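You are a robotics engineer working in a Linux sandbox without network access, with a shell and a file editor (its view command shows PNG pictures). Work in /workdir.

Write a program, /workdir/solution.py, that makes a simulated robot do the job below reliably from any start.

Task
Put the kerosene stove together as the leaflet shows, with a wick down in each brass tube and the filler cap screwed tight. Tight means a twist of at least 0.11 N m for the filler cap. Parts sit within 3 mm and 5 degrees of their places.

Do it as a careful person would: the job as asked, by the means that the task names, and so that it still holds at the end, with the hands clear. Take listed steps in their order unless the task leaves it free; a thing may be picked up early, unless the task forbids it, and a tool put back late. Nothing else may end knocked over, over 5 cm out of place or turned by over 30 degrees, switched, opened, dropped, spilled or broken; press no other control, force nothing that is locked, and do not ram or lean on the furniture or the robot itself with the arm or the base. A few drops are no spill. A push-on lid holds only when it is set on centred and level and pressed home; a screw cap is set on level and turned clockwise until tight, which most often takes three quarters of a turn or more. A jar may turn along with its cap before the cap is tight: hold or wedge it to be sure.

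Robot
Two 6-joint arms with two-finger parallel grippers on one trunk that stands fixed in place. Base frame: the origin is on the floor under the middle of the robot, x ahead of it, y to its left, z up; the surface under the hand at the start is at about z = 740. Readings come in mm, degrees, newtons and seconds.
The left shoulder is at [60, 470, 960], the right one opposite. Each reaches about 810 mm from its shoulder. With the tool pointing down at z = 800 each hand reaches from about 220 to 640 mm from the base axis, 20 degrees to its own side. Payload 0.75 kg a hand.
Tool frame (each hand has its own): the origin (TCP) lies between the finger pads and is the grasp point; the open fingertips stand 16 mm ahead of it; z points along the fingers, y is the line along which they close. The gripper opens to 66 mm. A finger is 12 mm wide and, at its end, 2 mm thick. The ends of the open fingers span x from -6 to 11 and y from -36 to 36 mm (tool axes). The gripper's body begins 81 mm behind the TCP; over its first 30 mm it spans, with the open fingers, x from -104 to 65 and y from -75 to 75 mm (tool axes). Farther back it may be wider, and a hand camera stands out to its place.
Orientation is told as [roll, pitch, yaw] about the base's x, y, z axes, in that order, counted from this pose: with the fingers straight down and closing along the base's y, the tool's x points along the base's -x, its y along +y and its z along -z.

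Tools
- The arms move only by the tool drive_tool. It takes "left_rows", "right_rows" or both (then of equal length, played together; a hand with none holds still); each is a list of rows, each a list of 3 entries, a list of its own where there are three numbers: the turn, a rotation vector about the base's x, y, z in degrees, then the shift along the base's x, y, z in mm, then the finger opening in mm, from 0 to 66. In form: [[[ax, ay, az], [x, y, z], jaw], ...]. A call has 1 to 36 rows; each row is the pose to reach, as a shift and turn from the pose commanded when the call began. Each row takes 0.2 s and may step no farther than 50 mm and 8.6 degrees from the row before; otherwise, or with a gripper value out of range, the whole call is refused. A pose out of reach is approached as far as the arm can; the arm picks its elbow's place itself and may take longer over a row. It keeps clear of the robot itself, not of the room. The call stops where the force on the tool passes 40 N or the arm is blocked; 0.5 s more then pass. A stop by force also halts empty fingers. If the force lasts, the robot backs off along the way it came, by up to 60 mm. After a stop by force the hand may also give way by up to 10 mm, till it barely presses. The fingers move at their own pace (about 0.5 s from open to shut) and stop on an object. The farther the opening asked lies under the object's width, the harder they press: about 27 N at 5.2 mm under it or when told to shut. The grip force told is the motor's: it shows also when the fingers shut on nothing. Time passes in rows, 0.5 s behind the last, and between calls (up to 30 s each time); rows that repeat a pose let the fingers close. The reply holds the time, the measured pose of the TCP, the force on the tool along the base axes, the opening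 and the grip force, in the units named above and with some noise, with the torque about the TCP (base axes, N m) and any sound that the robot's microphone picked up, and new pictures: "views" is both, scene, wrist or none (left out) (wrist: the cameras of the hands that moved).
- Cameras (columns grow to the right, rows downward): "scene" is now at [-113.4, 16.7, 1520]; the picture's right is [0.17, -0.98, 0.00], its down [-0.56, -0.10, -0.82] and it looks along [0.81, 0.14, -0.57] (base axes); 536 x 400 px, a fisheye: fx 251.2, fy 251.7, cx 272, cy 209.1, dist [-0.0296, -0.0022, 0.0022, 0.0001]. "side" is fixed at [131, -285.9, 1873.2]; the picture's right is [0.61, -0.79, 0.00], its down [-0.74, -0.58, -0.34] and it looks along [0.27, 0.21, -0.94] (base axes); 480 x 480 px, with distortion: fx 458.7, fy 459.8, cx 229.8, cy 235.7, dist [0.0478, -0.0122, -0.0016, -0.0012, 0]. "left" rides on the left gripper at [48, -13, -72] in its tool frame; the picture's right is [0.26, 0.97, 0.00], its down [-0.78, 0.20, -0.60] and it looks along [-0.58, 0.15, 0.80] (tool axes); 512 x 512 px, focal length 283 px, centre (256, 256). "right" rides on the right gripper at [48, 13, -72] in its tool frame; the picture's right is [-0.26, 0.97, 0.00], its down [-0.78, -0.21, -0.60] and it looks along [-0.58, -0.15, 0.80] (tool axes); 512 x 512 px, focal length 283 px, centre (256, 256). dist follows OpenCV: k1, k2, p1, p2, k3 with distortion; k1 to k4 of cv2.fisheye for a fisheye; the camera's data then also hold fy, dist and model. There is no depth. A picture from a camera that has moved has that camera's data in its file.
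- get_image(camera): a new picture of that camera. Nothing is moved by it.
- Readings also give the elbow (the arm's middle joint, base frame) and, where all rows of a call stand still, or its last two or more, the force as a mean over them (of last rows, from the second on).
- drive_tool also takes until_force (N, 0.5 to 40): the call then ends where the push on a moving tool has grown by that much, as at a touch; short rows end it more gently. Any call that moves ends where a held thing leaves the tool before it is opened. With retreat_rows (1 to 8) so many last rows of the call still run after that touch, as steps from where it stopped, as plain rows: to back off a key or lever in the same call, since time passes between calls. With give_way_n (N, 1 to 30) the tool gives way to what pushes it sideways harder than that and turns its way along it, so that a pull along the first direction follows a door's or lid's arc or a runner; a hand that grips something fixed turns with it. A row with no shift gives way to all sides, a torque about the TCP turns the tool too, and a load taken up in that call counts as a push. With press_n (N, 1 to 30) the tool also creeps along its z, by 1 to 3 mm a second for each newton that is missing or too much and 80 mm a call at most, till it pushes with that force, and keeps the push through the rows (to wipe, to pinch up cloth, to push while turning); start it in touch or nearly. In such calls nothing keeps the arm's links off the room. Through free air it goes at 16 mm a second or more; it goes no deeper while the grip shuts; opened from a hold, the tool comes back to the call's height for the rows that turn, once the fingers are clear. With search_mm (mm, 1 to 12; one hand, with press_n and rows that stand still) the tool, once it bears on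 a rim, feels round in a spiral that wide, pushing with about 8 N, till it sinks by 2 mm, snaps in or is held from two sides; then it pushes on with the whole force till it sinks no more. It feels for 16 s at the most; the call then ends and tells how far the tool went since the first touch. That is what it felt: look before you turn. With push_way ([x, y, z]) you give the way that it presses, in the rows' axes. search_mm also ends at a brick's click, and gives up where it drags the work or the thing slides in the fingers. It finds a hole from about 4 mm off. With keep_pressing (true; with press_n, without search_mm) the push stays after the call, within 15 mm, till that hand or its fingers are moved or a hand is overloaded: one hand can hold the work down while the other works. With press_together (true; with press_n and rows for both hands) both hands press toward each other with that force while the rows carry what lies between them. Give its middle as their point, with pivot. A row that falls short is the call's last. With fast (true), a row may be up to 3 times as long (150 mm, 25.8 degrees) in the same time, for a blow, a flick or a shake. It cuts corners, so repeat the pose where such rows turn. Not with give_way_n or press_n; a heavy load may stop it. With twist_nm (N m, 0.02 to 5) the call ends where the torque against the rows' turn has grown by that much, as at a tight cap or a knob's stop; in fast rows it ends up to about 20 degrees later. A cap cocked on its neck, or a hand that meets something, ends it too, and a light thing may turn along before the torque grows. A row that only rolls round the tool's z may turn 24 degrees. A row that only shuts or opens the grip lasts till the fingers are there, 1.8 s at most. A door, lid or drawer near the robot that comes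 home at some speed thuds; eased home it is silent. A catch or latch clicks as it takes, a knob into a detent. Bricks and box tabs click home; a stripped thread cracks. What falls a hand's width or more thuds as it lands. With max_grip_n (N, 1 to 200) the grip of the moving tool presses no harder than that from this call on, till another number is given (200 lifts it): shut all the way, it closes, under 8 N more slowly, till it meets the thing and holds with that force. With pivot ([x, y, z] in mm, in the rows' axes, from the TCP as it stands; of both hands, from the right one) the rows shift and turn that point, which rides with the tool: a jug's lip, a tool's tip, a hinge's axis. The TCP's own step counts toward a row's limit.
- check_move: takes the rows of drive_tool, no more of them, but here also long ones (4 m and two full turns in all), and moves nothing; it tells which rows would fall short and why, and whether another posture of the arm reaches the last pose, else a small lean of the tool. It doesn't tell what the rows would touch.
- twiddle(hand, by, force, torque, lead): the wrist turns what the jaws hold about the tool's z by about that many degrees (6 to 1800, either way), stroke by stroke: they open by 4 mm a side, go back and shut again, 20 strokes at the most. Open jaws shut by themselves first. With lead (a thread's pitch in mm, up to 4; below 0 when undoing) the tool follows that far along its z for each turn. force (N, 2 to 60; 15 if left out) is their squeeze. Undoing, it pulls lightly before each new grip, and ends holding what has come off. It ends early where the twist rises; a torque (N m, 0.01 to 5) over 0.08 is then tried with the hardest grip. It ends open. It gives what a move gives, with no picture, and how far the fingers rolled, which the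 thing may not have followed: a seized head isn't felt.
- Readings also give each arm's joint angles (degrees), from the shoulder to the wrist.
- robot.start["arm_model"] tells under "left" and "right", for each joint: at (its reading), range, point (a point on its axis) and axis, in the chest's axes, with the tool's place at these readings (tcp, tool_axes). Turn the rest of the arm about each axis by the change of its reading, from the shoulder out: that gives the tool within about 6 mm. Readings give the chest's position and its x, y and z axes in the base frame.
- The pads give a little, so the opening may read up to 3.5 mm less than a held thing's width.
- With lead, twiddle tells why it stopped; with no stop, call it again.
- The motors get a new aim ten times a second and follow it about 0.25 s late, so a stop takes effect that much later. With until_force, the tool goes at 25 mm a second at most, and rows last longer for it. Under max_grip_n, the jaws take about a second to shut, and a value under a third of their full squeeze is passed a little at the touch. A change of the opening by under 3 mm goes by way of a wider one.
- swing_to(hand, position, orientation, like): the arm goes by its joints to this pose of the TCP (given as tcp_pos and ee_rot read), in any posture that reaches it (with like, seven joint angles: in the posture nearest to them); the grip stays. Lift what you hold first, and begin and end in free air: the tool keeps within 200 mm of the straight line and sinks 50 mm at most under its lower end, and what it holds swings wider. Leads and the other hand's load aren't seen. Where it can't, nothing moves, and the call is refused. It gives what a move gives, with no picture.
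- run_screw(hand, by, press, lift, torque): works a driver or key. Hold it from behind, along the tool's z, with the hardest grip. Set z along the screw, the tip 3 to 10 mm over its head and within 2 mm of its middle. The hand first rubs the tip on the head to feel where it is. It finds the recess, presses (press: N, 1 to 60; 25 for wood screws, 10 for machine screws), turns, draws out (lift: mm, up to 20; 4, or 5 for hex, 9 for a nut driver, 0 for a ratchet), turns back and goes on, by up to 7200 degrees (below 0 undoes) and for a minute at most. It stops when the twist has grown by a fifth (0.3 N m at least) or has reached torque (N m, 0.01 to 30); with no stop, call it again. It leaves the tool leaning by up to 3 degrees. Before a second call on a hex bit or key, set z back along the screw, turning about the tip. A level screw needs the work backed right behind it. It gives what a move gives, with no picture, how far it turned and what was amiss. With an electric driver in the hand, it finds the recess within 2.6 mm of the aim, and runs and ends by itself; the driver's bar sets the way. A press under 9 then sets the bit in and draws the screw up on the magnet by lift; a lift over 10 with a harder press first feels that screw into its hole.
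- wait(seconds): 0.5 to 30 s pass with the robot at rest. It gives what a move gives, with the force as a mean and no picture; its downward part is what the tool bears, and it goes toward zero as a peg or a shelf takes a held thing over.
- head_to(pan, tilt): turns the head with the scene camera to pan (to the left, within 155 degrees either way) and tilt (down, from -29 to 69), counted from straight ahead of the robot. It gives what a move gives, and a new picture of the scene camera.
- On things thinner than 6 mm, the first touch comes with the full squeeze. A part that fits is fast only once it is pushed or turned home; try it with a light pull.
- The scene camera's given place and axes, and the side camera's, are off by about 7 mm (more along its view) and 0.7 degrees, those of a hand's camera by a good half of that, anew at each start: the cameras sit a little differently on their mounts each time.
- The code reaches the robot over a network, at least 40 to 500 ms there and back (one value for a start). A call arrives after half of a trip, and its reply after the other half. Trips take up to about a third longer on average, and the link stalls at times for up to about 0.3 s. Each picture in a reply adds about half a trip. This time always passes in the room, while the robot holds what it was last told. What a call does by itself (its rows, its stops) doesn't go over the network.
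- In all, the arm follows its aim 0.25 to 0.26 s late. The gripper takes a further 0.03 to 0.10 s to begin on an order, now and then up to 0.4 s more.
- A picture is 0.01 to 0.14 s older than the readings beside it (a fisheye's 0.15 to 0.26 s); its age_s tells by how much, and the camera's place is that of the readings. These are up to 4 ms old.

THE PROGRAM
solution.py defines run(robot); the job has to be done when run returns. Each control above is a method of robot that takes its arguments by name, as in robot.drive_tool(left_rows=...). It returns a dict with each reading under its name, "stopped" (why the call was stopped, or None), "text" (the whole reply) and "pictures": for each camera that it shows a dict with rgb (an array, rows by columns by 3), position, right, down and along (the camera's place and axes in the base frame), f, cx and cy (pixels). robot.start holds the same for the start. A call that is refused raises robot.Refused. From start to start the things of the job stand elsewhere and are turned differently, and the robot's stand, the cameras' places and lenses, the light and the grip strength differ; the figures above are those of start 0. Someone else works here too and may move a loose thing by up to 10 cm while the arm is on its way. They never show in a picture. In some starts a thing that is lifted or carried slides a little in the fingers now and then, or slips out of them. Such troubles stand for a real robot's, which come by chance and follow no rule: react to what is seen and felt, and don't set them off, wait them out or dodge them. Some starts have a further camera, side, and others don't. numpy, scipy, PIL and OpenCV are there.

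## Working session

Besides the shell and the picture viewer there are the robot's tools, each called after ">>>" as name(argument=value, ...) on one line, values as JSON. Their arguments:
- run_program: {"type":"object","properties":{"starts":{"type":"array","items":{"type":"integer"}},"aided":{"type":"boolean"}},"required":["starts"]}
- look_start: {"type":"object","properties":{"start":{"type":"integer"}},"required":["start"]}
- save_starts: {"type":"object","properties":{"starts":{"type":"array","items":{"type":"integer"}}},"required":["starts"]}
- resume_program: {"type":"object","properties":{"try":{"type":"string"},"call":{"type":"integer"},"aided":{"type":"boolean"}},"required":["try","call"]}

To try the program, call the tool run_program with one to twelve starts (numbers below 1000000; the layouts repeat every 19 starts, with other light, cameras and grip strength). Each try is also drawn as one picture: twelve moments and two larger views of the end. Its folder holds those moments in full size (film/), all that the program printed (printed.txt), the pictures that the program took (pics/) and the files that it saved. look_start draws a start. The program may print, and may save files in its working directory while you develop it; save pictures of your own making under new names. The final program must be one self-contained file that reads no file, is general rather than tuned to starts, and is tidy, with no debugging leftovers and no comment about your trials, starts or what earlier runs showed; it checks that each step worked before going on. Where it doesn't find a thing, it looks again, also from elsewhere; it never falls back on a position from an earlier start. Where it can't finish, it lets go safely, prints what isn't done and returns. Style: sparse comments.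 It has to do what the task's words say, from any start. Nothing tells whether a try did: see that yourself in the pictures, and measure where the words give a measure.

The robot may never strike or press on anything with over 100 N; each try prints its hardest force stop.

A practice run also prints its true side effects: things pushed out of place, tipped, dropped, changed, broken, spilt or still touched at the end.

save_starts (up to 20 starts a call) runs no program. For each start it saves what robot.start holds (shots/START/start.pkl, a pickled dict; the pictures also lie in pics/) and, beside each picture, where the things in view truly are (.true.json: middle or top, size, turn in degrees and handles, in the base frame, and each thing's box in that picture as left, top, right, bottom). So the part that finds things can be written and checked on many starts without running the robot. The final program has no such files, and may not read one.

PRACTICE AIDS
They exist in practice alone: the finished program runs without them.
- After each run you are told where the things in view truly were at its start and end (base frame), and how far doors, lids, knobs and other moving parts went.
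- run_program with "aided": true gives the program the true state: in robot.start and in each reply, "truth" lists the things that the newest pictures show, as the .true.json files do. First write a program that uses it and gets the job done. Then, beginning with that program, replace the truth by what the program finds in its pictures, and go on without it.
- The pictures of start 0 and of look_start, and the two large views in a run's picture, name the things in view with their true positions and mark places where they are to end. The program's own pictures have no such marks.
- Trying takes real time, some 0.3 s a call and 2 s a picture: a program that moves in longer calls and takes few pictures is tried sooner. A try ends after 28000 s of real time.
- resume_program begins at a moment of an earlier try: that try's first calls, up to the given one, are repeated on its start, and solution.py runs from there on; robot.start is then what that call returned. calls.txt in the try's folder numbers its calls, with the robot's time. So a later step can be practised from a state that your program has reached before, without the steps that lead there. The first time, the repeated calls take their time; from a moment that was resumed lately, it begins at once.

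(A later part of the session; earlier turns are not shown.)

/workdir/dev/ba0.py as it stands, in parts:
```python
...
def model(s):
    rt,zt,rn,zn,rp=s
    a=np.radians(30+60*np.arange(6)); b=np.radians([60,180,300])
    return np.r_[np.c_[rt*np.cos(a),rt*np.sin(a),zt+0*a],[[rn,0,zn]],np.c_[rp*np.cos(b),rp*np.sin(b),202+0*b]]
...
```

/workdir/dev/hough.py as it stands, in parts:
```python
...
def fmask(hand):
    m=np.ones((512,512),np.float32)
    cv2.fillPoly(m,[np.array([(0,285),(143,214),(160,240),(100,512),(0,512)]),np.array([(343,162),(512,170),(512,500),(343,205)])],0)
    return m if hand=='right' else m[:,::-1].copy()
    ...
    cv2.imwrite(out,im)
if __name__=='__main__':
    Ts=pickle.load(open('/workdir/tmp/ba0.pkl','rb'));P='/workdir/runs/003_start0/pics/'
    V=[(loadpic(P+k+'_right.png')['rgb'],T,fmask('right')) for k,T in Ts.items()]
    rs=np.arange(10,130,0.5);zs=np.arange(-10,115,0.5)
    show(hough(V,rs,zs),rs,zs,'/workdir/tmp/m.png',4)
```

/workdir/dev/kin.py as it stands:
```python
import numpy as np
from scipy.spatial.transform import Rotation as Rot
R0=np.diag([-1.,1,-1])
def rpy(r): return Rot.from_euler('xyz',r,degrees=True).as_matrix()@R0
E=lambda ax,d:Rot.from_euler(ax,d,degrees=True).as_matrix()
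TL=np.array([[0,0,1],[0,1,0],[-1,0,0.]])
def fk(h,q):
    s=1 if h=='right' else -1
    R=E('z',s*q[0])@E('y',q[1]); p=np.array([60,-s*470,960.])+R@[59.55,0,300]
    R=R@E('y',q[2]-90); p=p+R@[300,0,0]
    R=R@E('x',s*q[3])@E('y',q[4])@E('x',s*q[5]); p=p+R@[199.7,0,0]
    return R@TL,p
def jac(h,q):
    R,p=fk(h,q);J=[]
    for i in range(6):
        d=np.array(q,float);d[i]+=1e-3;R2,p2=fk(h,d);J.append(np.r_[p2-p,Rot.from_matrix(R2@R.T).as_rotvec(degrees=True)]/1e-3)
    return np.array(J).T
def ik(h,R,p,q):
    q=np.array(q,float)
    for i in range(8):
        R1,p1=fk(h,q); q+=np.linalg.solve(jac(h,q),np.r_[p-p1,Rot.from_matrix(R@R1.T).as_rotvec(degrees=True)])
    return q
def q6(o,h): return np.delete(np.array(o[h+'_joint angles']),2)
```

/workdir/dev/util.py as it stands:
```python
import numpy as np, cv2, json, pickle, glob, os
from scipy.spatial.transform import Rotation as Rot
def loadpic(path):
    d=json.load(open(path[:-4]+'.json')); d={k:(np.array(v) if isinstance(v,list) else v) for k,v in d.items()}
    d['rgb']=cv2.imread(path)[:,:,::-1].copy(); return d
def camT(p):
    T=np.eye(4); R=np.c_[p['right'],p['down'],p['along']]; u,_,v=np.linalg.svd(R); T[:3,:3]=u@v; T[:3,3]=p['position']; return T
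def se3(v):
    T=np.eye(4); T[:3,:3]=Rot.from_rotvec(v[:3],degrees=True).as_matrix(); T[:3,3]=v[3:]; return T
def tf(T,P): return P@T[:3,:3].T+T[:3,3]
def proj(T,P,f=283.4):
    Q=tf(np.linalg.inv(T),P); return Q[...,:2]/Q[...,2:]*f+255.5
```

```bash
cd /workdir/dev; cat > ba1.py <<'E'
# offline bundle adjustment of lathe/edge models
from util import *
from scipy.optimize import least_squares
from scipy import ndimage as ndi
from hough import fmask
def ring(x,y,r,z,n,side=0,c=None):
    a=(np.arange(n)+.5)*2*np.pi/n; O=np.c_[np.cos(a),np.sin(a),0*a]; P=O*r+[x,y,z]; T=np.c_[-O[:,1],O[:,0],0*a]
    ok=np.ones(n,bool) if side==0 else side*((c-P)*O).sum(1)>0
    return P,T,ok
def wall(x,y,r,z0,z1,n,c):
    d=c[:2]-[x,y]; D=np.hypot(*d); a=np.arctan2(d[1],d[0]); b=np.arccos(min(1,r/D))
    z=np.linspace(z0,z1,n); P=np.concatenate([np.c_[x+r*np.cos(a+s*b)+0*z,y+r*np.sin(a+s*b)+0*z,z] for s in(-1,1)])
    return P,np.tile([0,0,1.],(2*n,1)),np.full(2*n,D>r*1.1)
def line(a,b,n):
    t=(np.arange(n)+.5)[:,None]/n; a,b=np.array(a,float),np.array(b,float); d=(b-a)/np.linalg.norm(b-a)
    return a+t*(b-a),np.tile(d,(n,1)),np.ones(n,bool)
def hidden(P,c,sol):
    h=np.zeros(len(P),bool); d=c-P
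    for x,y,r,z0,z1,full in sol:
        q=P[:,:2]-[x,y]; A=(d[:,:2]**2).sum(1); B=(q*d[:,:2]).sum(1); C=(q**2).sum(1)-(r-.3)**2; D=B*B-A*C; s=np.sqrt(np.maximum(D,0))
        t0,t1=(-B-s)/A,(-B+s)/A
        a,b=(z0+.3-P[:,2])/d[:,2],(z1-.3-P[:,2])/d[:,2]; lo,hi=np.maximum(np.minimum(a,b),.01),np.minimum(np.maximum(a,b),1)
        h|=(D>0)&((np.maximum(t0,lo)<np.minimum(t1,hi)) if full else ((t0>lo)&(t0<hi)|(t1>lo)&(t1<hi)))
    return h
def measure(im,mask,T,P,Tn,R):
    u=proj(T,P); t=proj(T,P+.1*Tn)-u; t/=np.linalg.norm(t,axis=1,keepdims=True); n=np.c_[t[:,1],-t[:,0]]
    d=np.arange(-R-1,R+1.01,.5); pr=0
    for k in(-1.5,0,1.5):
        g=(u[:,None]+d[None,:,None]*n[:,None]+k*t[:,None]).astype(np.float32); pr=pr+cv2.remap(im,g[...,0],g[...,1],cv2.INTER_CUBIC)
    e=np.linalg.norm(pr[:,2:]-pr[:,:-2],axis=2)/(pr.mean((1,2))[:,None]+30); d=d[1:-1]
    i=(e*np.exp(-.5*(d/R)**2))[:,1:-1].argmax(1)+1; k=np.arange(len(P)); a,b,c=e[k,i-1],e[k,i],e[k,i+1]
    ok=(b>=a)&(b>=c)&(b>.08)&(cv2.remap(mask,u[:,:1].astype(np.float32),u[:,1:].astype(np.float32),0)[:,0]>0)&(tf(np.linalg.inv(T),P)[:,2]>20)
    off=d[i]+.25*(a-c)/(a-2*b+c-1e-9)
    return u+off[:,None]*n,n,ok
def ba(model,par,fixed,views,sched,prior=(5,20)):
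    names=[k for k in par if k not in fixed]
    for R in sched:
        M=[]
        for v in views:
            c=v['T'][:3,3]; E,sol=model(par,c); P,Tn,ok=[np.concatenate([e[i] for e in E]) for i in range(3)]
            u,n,ok2=measure(v['im'],v['mask'],v['T'],P,Tn,R); M.append((u,n,ok&ok2&~hidden(P,c,sol)))
        def one(p,v,m,dv):
            T=v['T']@se3(dv); P=np.concatenate([e[0] for e in model(p,T[:3,3])[0]])
            return ((proj(T,P[m[2]])-m[0][m[2]])*m[1][m[2]]).sum(1)
        K=len(names); N=K+6*len(views); H=np.eye(N)*1e-2; g=np.zeros(N); rr=[]
        for i,(v,m) in enumerate(zip(views,M)):
            r=one(par,v,m,np.zeros(6)); rr.append(r)
            J=np.array([(one({**par,k:par[k]+.01},v,m,np.zeros(6))-r)/.01 for k in names]+[(one(par,v,m,e*.01)-r)/.01 for e in np.eye(6)]).T
            w=1/(1+(r/(R*.25))**2); ix=np.r_[np.arange(K),K+6*i+np.arange(6)].astype(int)
            H[np.ix_(ix,ix)]+=J.T@(J*w[:,None]); g[ix]+=J.T@(w*r)
            H[ix[K:],ix[K:]]+=np.repeat([1.,.05],3)
        H[np.arange(K),np.arange(K)]+=1
        x=-np.linalg.solve(H,g)
        for k,d in zip(names,x): par[k]+=d
        for i,v in enumerate(views): v['T']=v['T']@se3(x[K+6*i:K+6*i+6])
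    print('med',[round(float(np.median(np.abs(r))),2) for r in rr]); print({k:round(float(v),2) for k,v in par.items()})
def mkview(path,T=None):
    p=loadpic(path); h='left' if 'left' in path else 'right'
    return dict(im=p['rgb'].astype(np.float32),mask=fmask(h),T=camT(p) if T is None else T,T0=camT(p),path=path)
def draw(model,par,v,s=3,crop=None):
    im=cv2.resize((255*(v['im'][:,:,::-1]/255)**.7).astype(np.uint8),None,fx=s,fy=s,interpolation=cv2.INTER_CUBIC)
    c=v['T'][:3,3]; E,sol=model(par,c); P,Tn,ok=[np.concatenate([e[i] for e in E]) for i in range(3)]
    for u in proj(v['T'],P[ok&~hidden(P,c,sol)]):
        if np.abs(u).max()<1000: cv2.circle(im,tuple(int(x) for x in ((u+.5)*s-.5)*16),14,(0,0,255),-1,cv2.LINE_AA,4)
    return im if crop is None else im[crop[1]*s:crop[3]*s,crop[0]*s:crop[2]*s]
def tank(p,c):
    E=[ring(0,0,113,p['zs'],90),ring(0,0,p['rtop'],p['ztop'],80),ring(0,0,p['rfoot'],0,60,1,c),
       ring(0,0,p['rpl'],p['zpl1'],60,-1,c),ring(0,0,p['rpl'],p['zpl0'],60,1,c),
       ring(0,0,p['ro0'],p['zo0'],60),ring(0,0,p['ro1'],p['zo1'],60,1,c),ring(0,0,p['ri0'],p['zi0'],50),ring(0,0,p['ri1'],p['zi1'],50,1,c),ring(0,0,p['rb'],p['zb'],30)]
    sol=[(0,0,p['rfoot']-2,0,p['zs'],1),(0,0,p['rtop'],0,p['ztop'],1),(0,0,p['rpl'],p['zpl0'],p['zpl1'],1),(0,0,p['ro0'],p['zpl1'],p['zo0'],0),(0,0,p['ri0'],p['zpl1'],p['zi0'],0),(0,0,p['rb'],p['zpl1'],p['zb'],1)]
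    for a in np.radians(30+60*np.arange(6)):
        x,y=p['Rt']*np.cos(a),p['Rt']*np.sin(a)
        E+=[ring(x,y,p['rt1'],p['zt1'],16),ring(x,y,p['rt0'],p['zt0'],14)]; sol.append((x,y,p['rt1'],p['ztop'],p['zt1'],0))
    x=p['Rn']; E+=[ring(x,0,p['rn0'],p['zn0'],20),ring(x,0,p['rn1'],p['zn1'],24),wall(x,0,p['rn1'],p['ztop']+2,p['zn1']-2,4,c),ring(x,0,p['rn1'],p['ztop'],24,1,c)]; sol.append((x,0,p['rn1'],p['ztop'],p['zn1'],1))
    for a in np.radians([60,180,300]):
        x,y=p['Rp']*np.cos(a),p['Rp']*np.sin(a)
        E+=[wall(x,y,p['rp'],p['ztop']+4,p['zp']-3,20,c),wall(x,y,p['rpin'],p['zp']+3,199,4,c),ring(x,y,p['rp'],p['zp'],14),ring(x,y,p['rpt'],202,10,-1,c),ring(x,y,p['rp'],p['ztop'],14,1,c)]
        sol+=[(x,y,p['rp'],p['ztop'],p['zp'],1),(x,y,p['rpin'],p['zp'],200,1)]
    return E,sol
if __name__=='__main__':
    par=dict(zs=50.6,rtop=106.7,ztop=58.7,rfoot=112,rpl=66.3,zpl1=95,zpl0=92,ro0=56,zo0=103.4,ro1=59.5,zo1=100,ri0=42.3,zi0=104.5,ri1=44.6,zi1=101,rb=19.8,zb=104.7,Rt=33.5,rt1=7,zt1=104,rt0=5.3,zt0=102.5,Rn=91,rn0=7.5,zn0=73,rn1=10.5,zn1=71,Rp=91,rp=7.5,zp=190,rpin=4,rpt=3)
    Ts=pickle.load(open('/workdir/tmp/ba0.pkl','rb'));P='/workdir/runs/003_start0/pics/'
    V=[]
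    for k,T in Ts.items():
        T=T.copy(); T[:3,3]=(T[:3,3]-[0,0,202])*.94+[0,0,202]; V.append(mkview(P+k+'_right.png',T))
    Tt=se3([0,0,-84-90,490,-139,740])
    ba(tank,par,list(par),V,[5,4,3,3]); ba(tank,par,[],V,[3,3,3,2,2,2,2])
    pts={'024':[((778-512,1163-1024),(91,0,73)),((750-512,1404-1024),(-91,0,202)),((757-512,1273-1024),(0,0,104.7)),((661-512,1188-1024),(45.5,79,58.7)),((850-512,1203-1024),(45.5,-79,58.7))],
         '027':[((1319-1024,1152-1024),(91,0,73)),((1273-1024,1392-1024),(-91,0,202)),((1280-1024,1270-1024),(0,0,104.7)),((1166-1024,1470-1024),(45.5,79,202)),((1449-1024,1402-1024),(45.5,-79,202))]}
    for k,L in pts.items():
        v=mkview(P+k+'_right.png'); T=np.linalg.inv(Tt)@v['T']; u=np.array([a for a,b in L]);X=np.array([b for a,b in L])
        o=least_squares(lambda x:np.r_[(proj(T@se3(x),X)-u).ravel(),x*.05],np.zeros(6)); print(o.fun.round(1)); v['T']=T@se3(o.x); V.append(v)
    ba(tank,par,list(par),V,[4,3,3]); ba(tank,par,[],V,[3,3,3,2,2,2,2,1.5,1.5,1.5,1.5])
    pickle.dump((par,V),open('/workdir/tmp/ba1.pkl','wb'))
    cv2.imwrite('/workdir/tmp/m.png',np.hstack([draw(tank,par,V[i],3,(70,0,420,480)) for i in(6,10)]))
E
time python3 ba1.py
```

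```text
med [0.4, 0.45, 0.39, 0.29, 0.41, 0.39, 0.48, 0.62, 0.44]
{'zs': 50.6, 'rtop': 106.7, 'ztop': 58.7, 'rfoot': 112.0, 'rpl': 66.3, 'zpl1': 95.0, 'zpl0': 92.0, 'ro0': 56.0, 'zo0': 103.4, 'ro1': 59.5, 'zo1': 100.0, 'ri0': 42.3, 'zi0': 104.5, 'ri1': 44.6, 'zi1': 101.0, 'rb': 19.8, 'zb': 104.7, 'Rt': 33.5, 'rt1': 7.0, 'zt1': 104.0, 'rt0': 5.3, 'zt0': 102.5, 'Rn': 91.0, 'rn0': 7.5, 'zn0': 73.0, 'rn1': 10.5, 'zn1': 71.0, 'Rp': 91.0, 'rp': 7.5, 'zp': 190.0, 'rpin': 4.0, 'rpt': 3.0}
med [0.16, 0.14, 0.14, 0.15, 0.16, 0.15, 0.13, 0.16, 0.18]
{'zs': 50.49, 'rtop': 106.87, 'ztop': 56.93, 'rfoot': 112.27, 'rpl': 66.5, 'zpl1': 93.36, 'zpl0': 93.64, 'ro0': 56.33, 'zo0': 102.39, 'ro1': 59.7, 'zo1': 100.51, 'ri0': 41.86, 'zi0': 103.7, 'ri1': 44.84, 'zi1': 100.48, 'rb': 19.86, 'zb': 103.56, 'Rt': 33.71, 'rt1': 7.43, 'zt1': 104.3, 'rt0': 5.23, 'zt0': 103.26, 'Rn': 91.14, 'rn0': 7.69, 'zn0': 72.59, 'rn1': 10.89, 'zn1': 71.3, 'Rp': 91.13, 'rp': 7.24, 'zp': 190.53, 'rpin': 3.84, 'rpt': 3.07}
[ 0.  -0.7 -0.2 -0.3  0.7 -0.1 -0.3  0.5 -0.1  0.6 -0.  -0.  -0.1  0.1
 -0.1  0.7]
[ 0.2  1.1 -1.1 -0.9  0.6  0.9 -1.2 -0.1  1.6 -1.5 -0.1  0.  -0.1  0.1
  0.1  0.9]
med [0.18, 0.18, 0.16, 0.17, 0.17, 0.18, 0.17, 0.17, 0.21, 0.95, 1.24]
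{'zs': 50.49, 'rtop': 106.87, 'ztop': 56.93, 'rfoot': 112.27, 'rpl': 66.5, 'zpl1': 93.36, 'zpl0': 93.64, 'ro0': 56.33, 'zo0': 102.39, 'ro1': 59.7, 'zo1': 100.51, 'ri0': 41.86, 'zi0': 103.7, 'ri1': 44.84, 'zi1': 100.48, 'rb': 19.86, 'zb': 103.56, 'Rt': 33.71, 'rt1': 7.43, 'zt1': 104.3, 'rt0': 5.23, 'zt0': 103.26, 'Rn': 91.14, 'rn0': 7.69, 'zn0': 72.59, 'rn1': 10.89, 'zn1': 71.3, 'Rp': 91.13, 'rp': 7.24, 'zp': 190.53, 'rpin': 3.84, 'rpt': 3.07}
med [0.13, 0.11, 0.12, 0.12, 0.13, 0.12, 0.11, 0.13, 0.16, 0.13, 0.48]
{'zs': 50.32, 'rtop': 106.9, 'ztop': 56.41, 'rfoot': 112.24, 'rpl': 66.48, 'zpl1': 93.04, 'zpl0': 92.99, 'ro0': 56.31, 'zo0': 101.96, 'ro1': 59.66, 'zo1': 99.93, 'ri0': 41.64, 'zi0': 102.86, 'ri1': 44.8, 'zi1': 99.9, 'rb': 19.89, 'zb': 103.21, 'Rt': 33.7, 'rt1': 7.44, 'zt1': 103.88, 'rt0': 5.2, 'zt0': 102.84, 'Rn': 91.16, 'rn0': 7.69, 'zn0': 72.2, 'rn1': 10.93, 'zn1': 70.96, 'Rp': 91.14, 'rp': 7.23, 'zp': 190.06, 'rpin': 3.83, 'rpt': 2.47}
real	0m33.322s
user	0m52.394s
sys	0m0.432s
```

View /workdir/tmp/m.png

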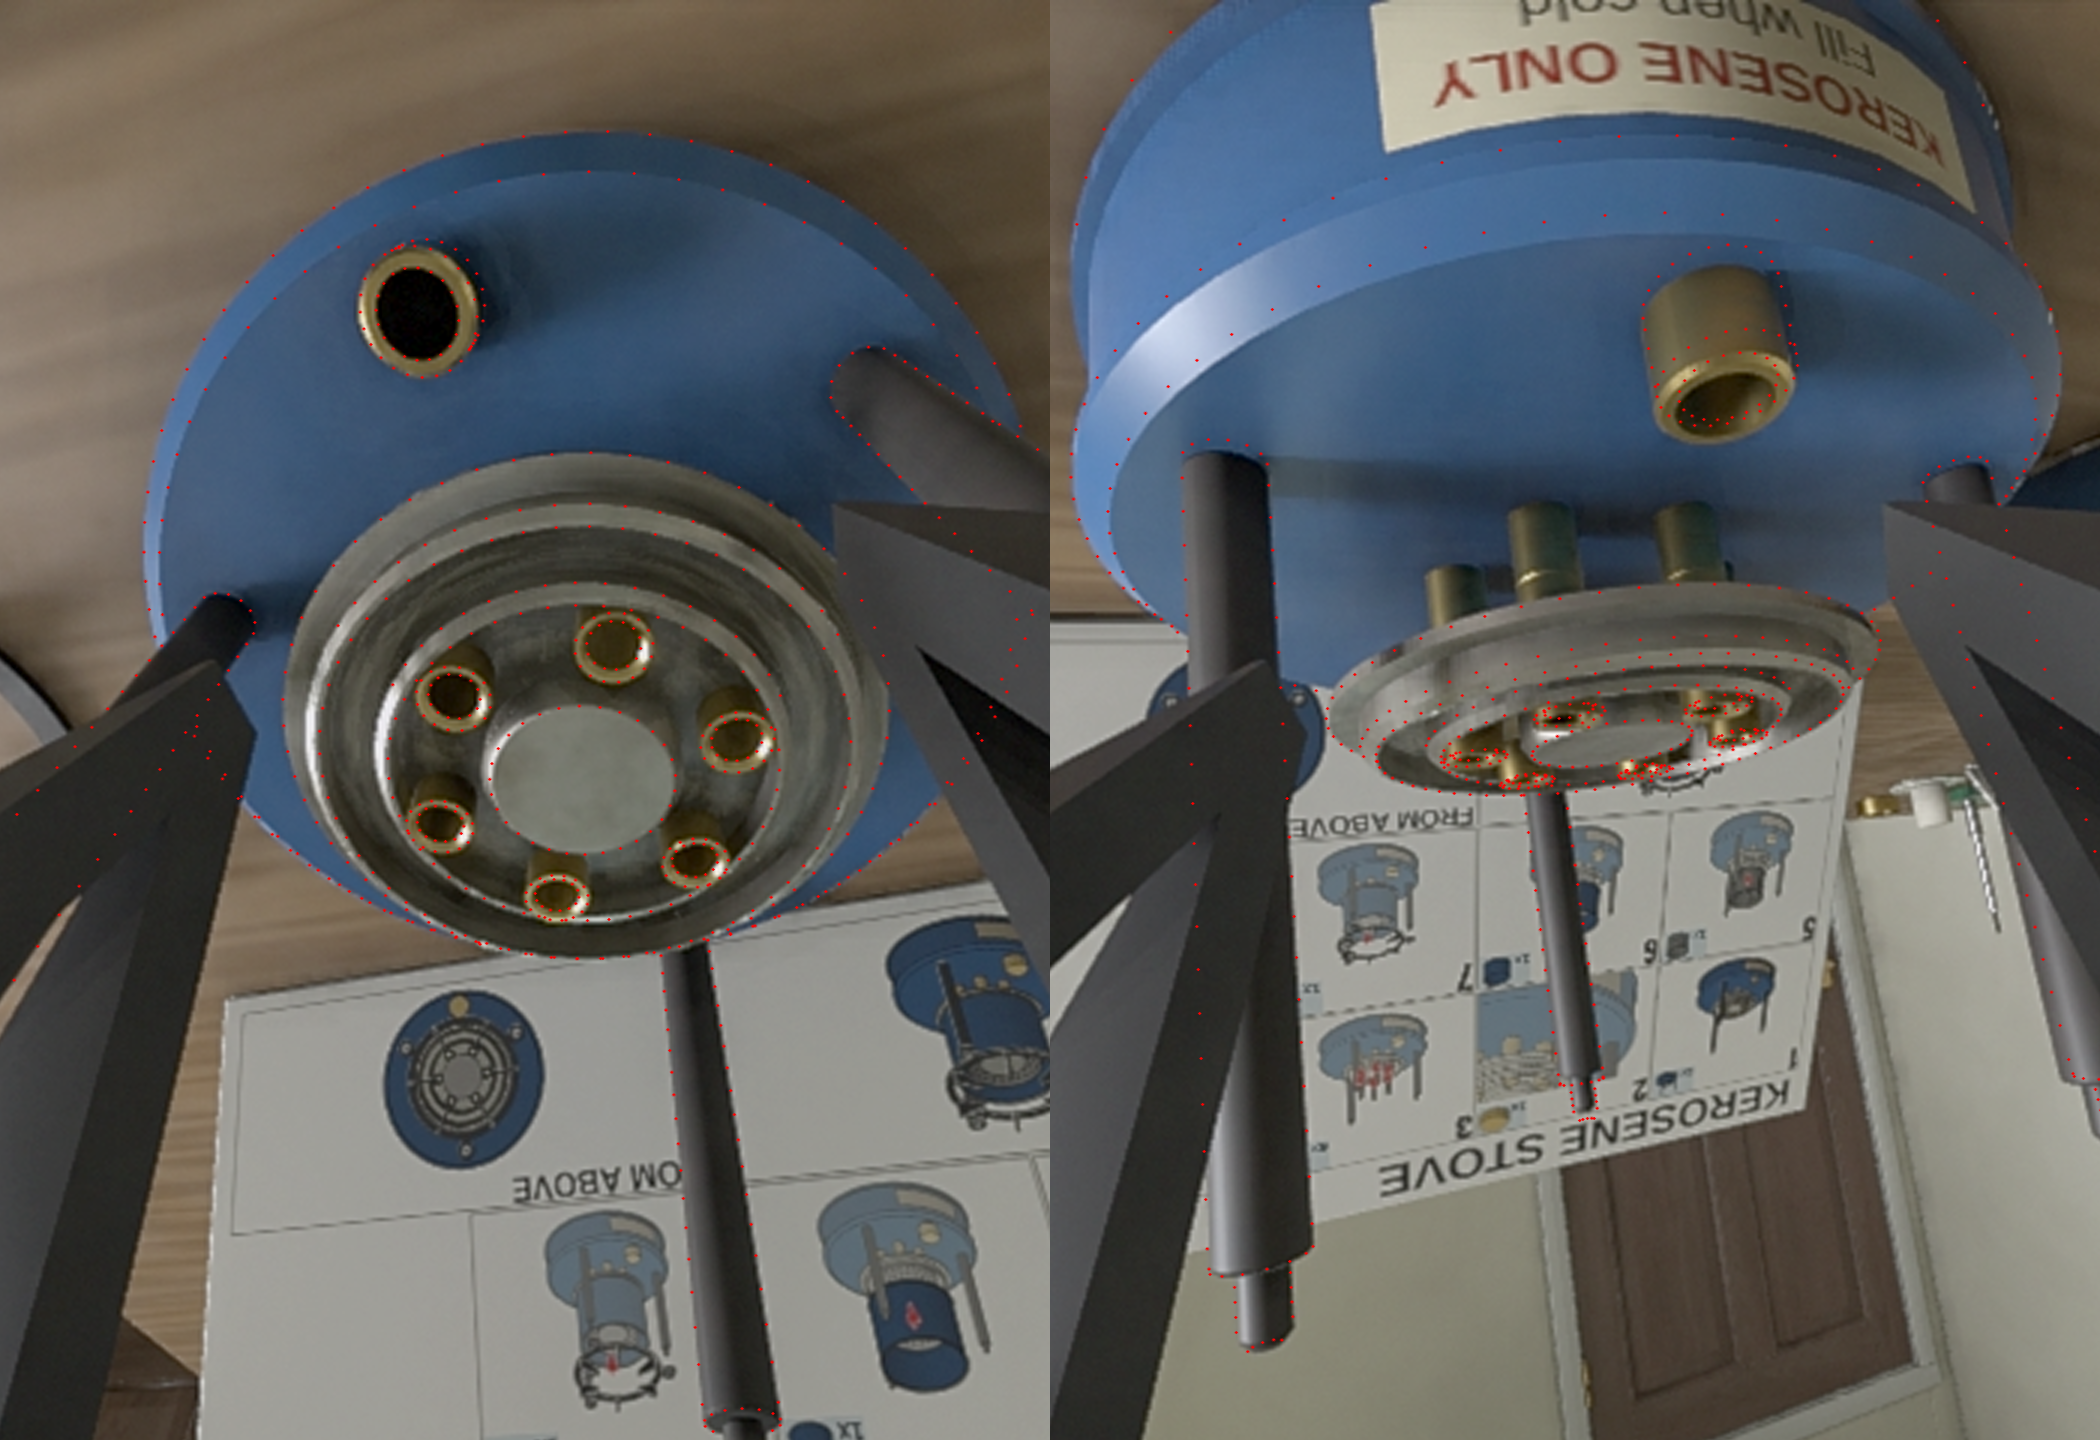

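```bash
cd /workdir/dev; export OMP_NUM_THREADS=1 OPENBLAS_NUM_THREADS=1; cat > ba2.py <<'E'
from ba1 import *
np.set_printoptions(precision=2,suppress=True,linewidth=200)
par,V=pickle.load(open('/workdir/tmp/ba1.pkl','rb'))
v=V[10]
L=[((294,132.3),(91.1,0,72.2)),((249.3,369.5),(-91,0,202)),((257,247.5),(0,0,103.2)),((142,447.5),(45.5,79,202)),((141,421),(45.5,79,190)),((248.5,358.5),(-91,0,190))]
u=np.array([a for a,b in L]);X=np.array([b for a,b in L])
o=least_squares(lambda x:np.r_[(proj(v['T']@se3(x),X)-u).ravel(),x*.01],np.zeros(6)); print(o.fun.round(1)); v['T']=v['T']@se3(o.x)
ba(tank,par,list(par),[v],[3,3,2,2,2]); par['zpl0']=91; ba(tank,par,[],V,[2,2,2,1.5,1.5,1.5,1.5])
pickle.dump((par,V),open('/workdir/tmp/ba2.pkl','wb'))
Tt=se3([0,0,-84-90,490,-139,740])
from kin import *
st,log=pickle.load(open('/workdir/runs/003_start0/log.pkl','rb'))
for v in V:
    T=Tt@v['T']; D=np.linalg.inv(v['T0'])@T
    o=[o for n,k,o in log if n=='get_image' and 'right' in o['pictures'] and np.allclose(o['pictures']['right']['position'],v['T0'][:3,3],atol=.06)][0]
    Rt=rpy(o['right_ee_rot']); w=Rot.from_matrix(T[:3,:3]@v['T0'][:3,:3].T).as_rotvec(degrees=True)
    print(v['path'][-13:-10],'world rot',w,'pos',T[:3,3]-v['T0'][:3,3],'tool rot',Rt.T@w,'pos',Rt.T@(T[:3,3]-v['T0'][:3,3]),q6(o,'right'))
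cv2.imwrite('/workdir/tmp/m.png',draw(tank,par,V[10],3,(70,0,420,480)))
E
time python3 ba2.py
```

```text
[-0.1 -0.1  0.4  0.6  0.2  0.7  0.3  1.3 -0.3 -1.4 -0.5 -1.2 -0.  -0.   0.   0.  -0.1 -0. ]
med [0.22]
{'zs': 50.32, 'rtop': 106.9, 'ztop': 56.41, 'rfoot': 112.24, 'rpl': 66.48, 'zpl1': 93.04, 'zpl0': 92.99, 'ro0': 56.31, 'zo0': 101.96, 'ro1': 59.66, 'zo1': 99.93, 'ri0': 41.64, 'zi0': 102.86, 'ri1': 44.8, 'zi1': 99.9, 'rb': 19.89, 'zb': 103.21, 'Rt': 33.7, 'rt1': 7.44, 'zt1': 103.88, 'rt0': 5.2, 'zt0': 102.84, 'Rn': 91.16, 'rn0': 7.69, 'zn0': 72.2, 'rn1': 10.93, 'zn1': 70.96, 'Rp': 91.14, 'rp': 7.23, 'zp': 190.06, 'rpin': 3.83, 'rpt': 2.47}
med [0.13, 0.11, 0.11, 0.12, 0.13, 0.13, 0.11, 0.11, 0.16, 0.12, 0.12]
{'zs': 50.38, 'rtop': 106.93, 'ztop': 56.33, 'rfoot': 112.24, 'rpl': 66.4, 'zpl1': 93.14, 'zpl0': 90.05, 'ro0': 56.33, 'zo0': 101.92, 'ro1': 59.7, 'zo1': 99.94, 'ri0': 41.46, 'zi0': 101.87, 'ri1': 44.83, 'zi1': 99.87, 'rb': 19.89, 'zb': 103.01, 'Rt': 33.71, 'rt1': 7.45, 'zt1': 103.83, 'rt0': 5.2, 'zt0': 102.82, 'Rn': 91.18, 'rn0': 7.7, 'zn0': 72.19, 'rn1': 10.93, 'zn1': 71.13, 'Rp': 91.17, 'rp': 7.24, 'zp': 189.95, 'rpin': 3.82, 'rpt': 2.41}Traceback (most recent call last):
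  File "/workdir/dev/ba2.py", line 16, in <module>
    Rt=rpy(o['right_ee_rot']); w=Rot.from_matrix(T[:3,:3]@v['T0'][:3,:3].T).as_rotvec(degrees=True)
           ~^^^^^^^^^^^^^^^^
KeyError: 'right_ee_rot'

real	0m15.770s
user	0m15.407s
sys	0m0.328s
```

```bash
cd /workdir/dev; export OMP_NUM_THREADS=1 OPENBLAS_NUM_THREADS=1; cat > ba3.py <<'E'
from ba1 import *
np.set_printoptions(precision=2,suppress=True,linewidth=200)
par,V=pickle.load(open('/workdir/tmp/ba2.pkl','rb'))
Tt=se3([0,0,-84-90,490,-139,740])
from kin import *
st,log=pickle.load(open('/workdir/runs/003_start0/log.pkl','rb'))
print([ (k,v) for k,v in log[2][2].items() if k not in('pictures','truth')])
for v in V:
    T=Tt@v['T']; D=np.linalg.inv(v['T0'])@T
    o=[log[i-1][2] for i,(n,k,o) in enumerate(log) if n=='get_image' and 'right' in o['pictures'] and np.allclose(o['pictures']['right']['position'],v['T0'][:3,3],atol=.06)][0]
    Rt=rpy(o['right_ee_rot']); w=Rot.from_matrix(T[:3,:3]@v['T0'][:3,:3].T).as_rotvec(degrees=True)
    print(v['path'][-13:-10],'world rot',w,'pos',T[:3,3]-v['T0'][:3,3],'tool rot',Rt.T@w,'pos',Rt.T@(T[:3,3]-v['T0'][:3,3]),q6(o,'right'))
    Tt_=np.eye(4);Tt_[:3,:3]=Rt;Tt_[:3,3]=o['right_tcp_pos']
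print(np.linalg.inv(Tt_)@v['T0'])
E
time python3 ba3.py
```

```text
[('stopped', None), ('text', 'taken'), ('taken', '')]
003 world rot [-1.87 -0.44  0.97] pos [ 7.41  0.13 -9.39] tool rot [ 1.87 -0.44 -0.96] pos [-7.46  0.15  9.35] [47.  26.3 70.2  0.2 83.8 47. ]
005 world rot [-3.29  1.98  0.61] pos [  1.34  -0.73 -21.2 ] tool rot [3.32 1.97 0.44] pos [-7.8  -0.83 19.76] [ 38.5  54.5  20.1  13.  118.8  43.6]
008 world rot [-1.51  0.17  0.87] pos [ 4.13  2.65 -8.2 ] tool rot [ 1.21  1.1  -0.62] pos [-6.43 -0.66  7.03] [ 39.6  31.1  60.1   0.7 100.6   0.3]
010 world rot [-1.58  0.46  0.72] pos [ 1.15  4.55 -7.17] tool rot [-0.09  1.65 -0.69] pos [-5.78 -0.62  6.29] [ 36.4  28.6  62.1  -5.4  97.2 -44.8]
015 world rot [-1.93 -0.31  0.44] pos [  2.39  -4.57 -12.8 ] tool rot [ 1.4  -1.41 -0.2 ] pos [-6.63 -1.95 11.94] [ 43.1  55.3  14.2   9.5 113.   83.6]
013 world rot [-1.74 -0.15  0.69] pos [ 5.88  0.64 -9.74] tool rot [ 1.83 -0.18 -0.38] pos [-7.39  1.05  8.61] [ 43.1  38.   45.2   4.8 105.4  44. ]
017 world rot [-1.79 -0.24  0.93] pos [ 7.28  0.44 -8.77] tool rot [ 1.8  -0.26 -0.89] pos [-7.46  0.49  8.61] [43.1 31.7 70.   1.3 79.  43.8]
020 world rot [-1.73 -0.09  0.92] pos [ 6.97  1.22 -8.17] tool rot [ 1.73  0.08 -0.92] pos [-7.05  0.47  8.18] [40.9 35.  69.5  0.7 75.1 35.5]
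029 world rot [-1.71 -0.18  1.03] pos [ 9.24  3.46 -7.56] tool rot [ 1.39  0.71 -1.26] pos [-8.4  -1.66  9.  ] [ 47.1   3.  102.6  -2.9  65.7  17.8]
024 world rot [-1.86 -0.34  1.15] pos [ 9.95  4.85 -5.99] tool rot [ 1.12  0.69 -1.78] pos [-7.39 -1.06 10.13] [ 47.6  -0.6 120.5 -10.   35.7  24.3]
027 world rot [-1.45 -1.71  0.84] pos [13.7   6.8  -2.23] tool rot [ 1.03 -0.76 -2.02] pos [-10.02  -0.93  11.74] [ 48.2   6.5 133.7 -89.7  11.9 103.7]
[[ -0.25  -0.78  -0.58  48.23]
 [  0.97  -0.2   -0.15  12.26]
 [ -0.    -0.6    0.8  -72.37]
 [  0.     0.     0.     1.  ]]
real	0m0.752s
user	0m0.638s
sys	0m0.112s
```

```bash
cd /workdir/dev; export OMP_NUM_THREADS=1 OPENBLAS_NUM_THREADS=1; cat > ba4.py <<'E'
from ba1 import *
np.set_printoptions(precision=2,suppress=True,linewidth=200)
P='/workdir/runs/003_start0/pics/'
def coarse(model,par,v,R=40):
    g=np.sqrt(v['im']/255); gx=ndi.gaussian_filter(g,(1,1,0),order=(0,1,0)); gy=ndi.gaussian_filter(g,(1,1,0),order=(1,0,0))
    maps=[cv2.GaussianBlur(cv2.dilate(np.minimum(np.linalg.norm(gx*np.cos(a)+gy*np.sin(a),axis=2),.04)*v['mask'],np.ones((3,3))).astype(np.float32),(0,0),1.2) for a in np.arange(8)*np.pi/8]
    maps=np.array(maps); maps-=maps.mean(0)*.7
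    best=(-9,)
    for dz in(-15,-10,-5,0,5,10,15):
        T=v['T'].copy(); T[2,3]+=dz
        c=T[:3,3]; E,sol=model(par,c); X,Tn,ok=[np.concatenate([e[i] for e in E]) for i in range(3)]; ok&=~hidden(X,c,sol); X,Tn=X[ok],Tn[ok]
        u=proj(T,X); t=proj(T,X+.1*Tn)-u; k=np.round(np.arctan2(-t[:,0],t[:,1])/np.pi*8).astype(int)%8
        d=np.stack(np.meshgrid(np.arange(-R,R+1),np.arange(-R,R+1)),-1).reshape(-1,2)
        w=np.clip(np.round(u[None]+d[:,None]).astype(int),0,511); s=maps[k[None],w[...,1],w[...,0]].mean(1); i=s.argmax()
        if s[i]>best[0]: best=(s[i],T,X,u+d[i],d[i],dz)
    _,T,X,u,d,dz=best
    o=least_squares(lambda x:np.r_[(proj(T@se3(x),X)-u).ravel()*.2,x[:3],x[3:]*.3],np.zeros(6)); v['T']=T@se3(o.x); print(d,dz,end=' ')
def views(keys,Tob):
    V=[]
    for k in keys:
        v=mkview(P+k+'.png')
        if 'right' in k: v['T'][:3,:3]=Rot.from_rotvec([-1.8,-.2,.9],degrees=True).as_matrix()@v['T'][:3,:3]; v['T'][:3,3]+=[7,1,-8]
        v['T']=np.linalg.inv(Tob)@v['T']; V.append(v)
    return V
def narrow(p,c):
    return [ring(0,0,28,73,50),ring(0,0,28,p['z1'],50,1,c),wall(0,0,p['r'],4,68,16,c),ring(0,0,p['r0'],0,40,1,c)],[(0,0,28,p['z1'],73,1),(0,0,p['r'],0,73,1)]
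def tube(p,c):
    H=p['H']
    return [ring(0,0,p['R'],p['zo'],70,-1,c),ring(0,0,p['R'],p['zn'],70,1,c),ring(0,0,p['ri'],H,70,1,c),wall(0,0,p['r'],4,H-5,16,c),ring(0,0,p['r0'],0,60,1,c),ring(0,0,p['r1'],0,60,-1,c)],[(0,0,p['r'],0,H-1,0)]
def cap(p,c):
    return [ring(0,0,p['rt'],16,30),ring(0,0,15,p['z1'],30,1,c),wall(0,0,15,2,14,4,c),ring(0,0,15,p['z0'],30,1,c)],[(0,0,15,0,p['z1'],1)]
def support(p,c):
    E=[ring(0,0,p['Ro'],p['h'],90,-1,c),ring(0,0,p['Ro'],0,90,1,c),ring(0,0,p['Ri'],p['h'],90,1,c),ring(0,0,p['Ri'],0,90,-1,c),ring(0,0,p['Ro'],p['h'],90,1,c),ring(0,0,p['Ri'],p['h'],90,-1,c)];sol=[]
    for a in np.radians([60,180,300]):
        x,y=91.15*np.cos(a),91.15*np.sin(a)
        E+=[ring(x,y,p['re'],p['he'],24),ring(x,y,p['rh'],p['he'],16),ring(x,y,p['re'],0,24,1,c)]; sol.append((x,y,p['re'],0,p['he'],1))
    for a in np.radians(30+60*np.arange(6)):
        e=np.array([np.cos(a),np.sin(a),0]);t=np.array([-e[1],e[0],0]);z=np.array([0,0,1])
        for s in(-1,1): E.append(line(e*(p['f0']+2)+t*s*p['ft']+z*22,e*(p['f1']-2)+t*s*p['ft']+z*22,6))
        for f in('f0','f1'): E.append(line(e*p[f]-t+z*22,e*p[f]+t+z*22,2))
    return E,sol
if __name__=='__main__':
    out=[]
    for name,model,par,fixed,keys,Tob in [
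     ('narrow',narrow,dict(z1=71,r=24.5,r0=25),[],['005_right','013_right','015_right','045_right','048_right'],se3([0,0,0,306,-282,740])),
     ('wide',tube,dict(H=76,R=48,zo=75,zn=73,ri=45,r=47,r0=48,r1=45.5),['H','R'],['051_left','054_left','056_left'],se3([0,0,0,571,276,740])),
     ('shield',tube,dict(H=92,R=63,zo=91,zn=89,ri=60,r=62,r0=63,r1=60),['H','R'],['058_left','061_left','063_left'],se3([0,0,0,520,105,740])),
     ('cap',cap,dict(rt=14,z1=15,z0=0),[],['077_left','079_left','082_left','068_left'],se3([0,0,0,338,27,740])),
     ('support',support,dict(Ro=78,Ri=68,h=5,re=12,he=15,rh=5,f0=42,f1=76,ft=2),[],['031_right','034_right','036_right','038_right','041_right','043_right'],se3([0,0,66-90,483,-401,740])@se3([0,0,0,12.5,0,0]))]:
        print(name); V=views(keys,Tob)
        for v in V: coarse(model,par,v)
        ba(model,par,list(par),V,[5,4,3]); ba(model,par,fixed,V,[4,3,3,3,2,2,2,1.5,1.5,1.5])
        v=V[{'narrow':4,'support':2}.get(name,1)]; u=proj(v['T'],np.array([0,0,20.])).astype(int); out.append(draw(model,par,v,3,(u[0]-115,u[1]-100,u[0]+115,u[1]+130)))
        if name=='support': v=V[4]; u=proj(v['T'],np.array([0,0,20.])).astype(int); out.append(draw(model,par,v,3,(u[0]-115,u[1]-170,u[0]+115,u[1]+60)))
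    cv2.imwrite('/workdir/tmp/m.png',np.vstack([np.hstack(out[:3]),np.hstack(out[3:])]))
E
time python3 ba4.py
```

```text
narrow
[-2 13] 15 [-3  3] 5 [5 2] 0 [-8  7] 5 [-14   6] 5 med [0.66, 0.56, 0.6, 0.39, 0.51]
{'z1': 71.0, 'r': 24.5, 'r0': 25.0}
med [0.16, 0.16, 0.15, 0.17, 0.18]
{'z1': 73.0, 'r': 23.69, 'r0': 23.08}
wide
[5 1] 5 [ 8 10] 5 [5 0] 5 med [0.67, 0.69, 0.7]
{'H': 76.0, 'R': 48.0, 'zo': 75.0, 'zn': 73.0, 'ri': 45.0, 'r': 47.0, 'r0': 48.0, 'r1': 45.5}
med [0.24, 0.39, 0.33]
{'H': 76.0, 'R': 48.0, 'zo': 73.5, 'zn': 73.03, 'ri': 46.27, 'r': 47.88, 'r0': 48.72, 'r1': 44.13}
shield
[0 2] 5 [1 4] 5 [1 3] 5 med [1.04, 1.14, 1.03]
{'H': 92.0, 'R': 63.0, 'zo': 91.0, 'zn': 89.0, 'ri': 60.0, 'r': 62.0, 'r0': 63.0, 'r1': 60.0}
med [0.17, 0.34, 0.18]
{'H': 92.0, 'R': 63.0, 'zo': 89.72, 'zn': 91.71, 'ri': 61.9, 'r': 63.9, 'r0': 64.03, 'r1': 60.87}
cap
[-1 10] 10 [ 1 11] 5 [-1  7] 10 [10 12] 0 med [0.37, 0.37, 0.35, 0.43]
{'rt': 14.0, 'z1': 15.0, 'z0': 0.0}
med [0.37, 0.18, 0.23, 0.24]
{'rt': 14.39, 'z1': 16.81, 'z0': -0.14}
support
[-1  5] 0 [-2 13] 5 [-4 10] 5 [6 5] 10 [2 1] 5 [-2  5] 0 med [0.88, 1.05, 0.81, 1.14, 1.1, 0.87]
{'Ro': 78.0, 'Ri': 68.0, 'h': 5.0, 're': 12.0, 'he': 15.0, 'rh': 5.0, 'f0': 42.0, 'f1': 76.0, 'ft': 2.0}
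med [0.16, 0.18, 0.14, 0.42, 0.17, 0.14]
{'Ro': 78.03, 'Ri': 67.14, 'h': 4.81, 're': 11.17, 'he': 13.31, 'rh': 4.54, 'f0': 41.89, 'f1': 76.64, 'ft': 1.58}
real	0m23.080s
user	0m19.854s
sys	0m3.131s
```

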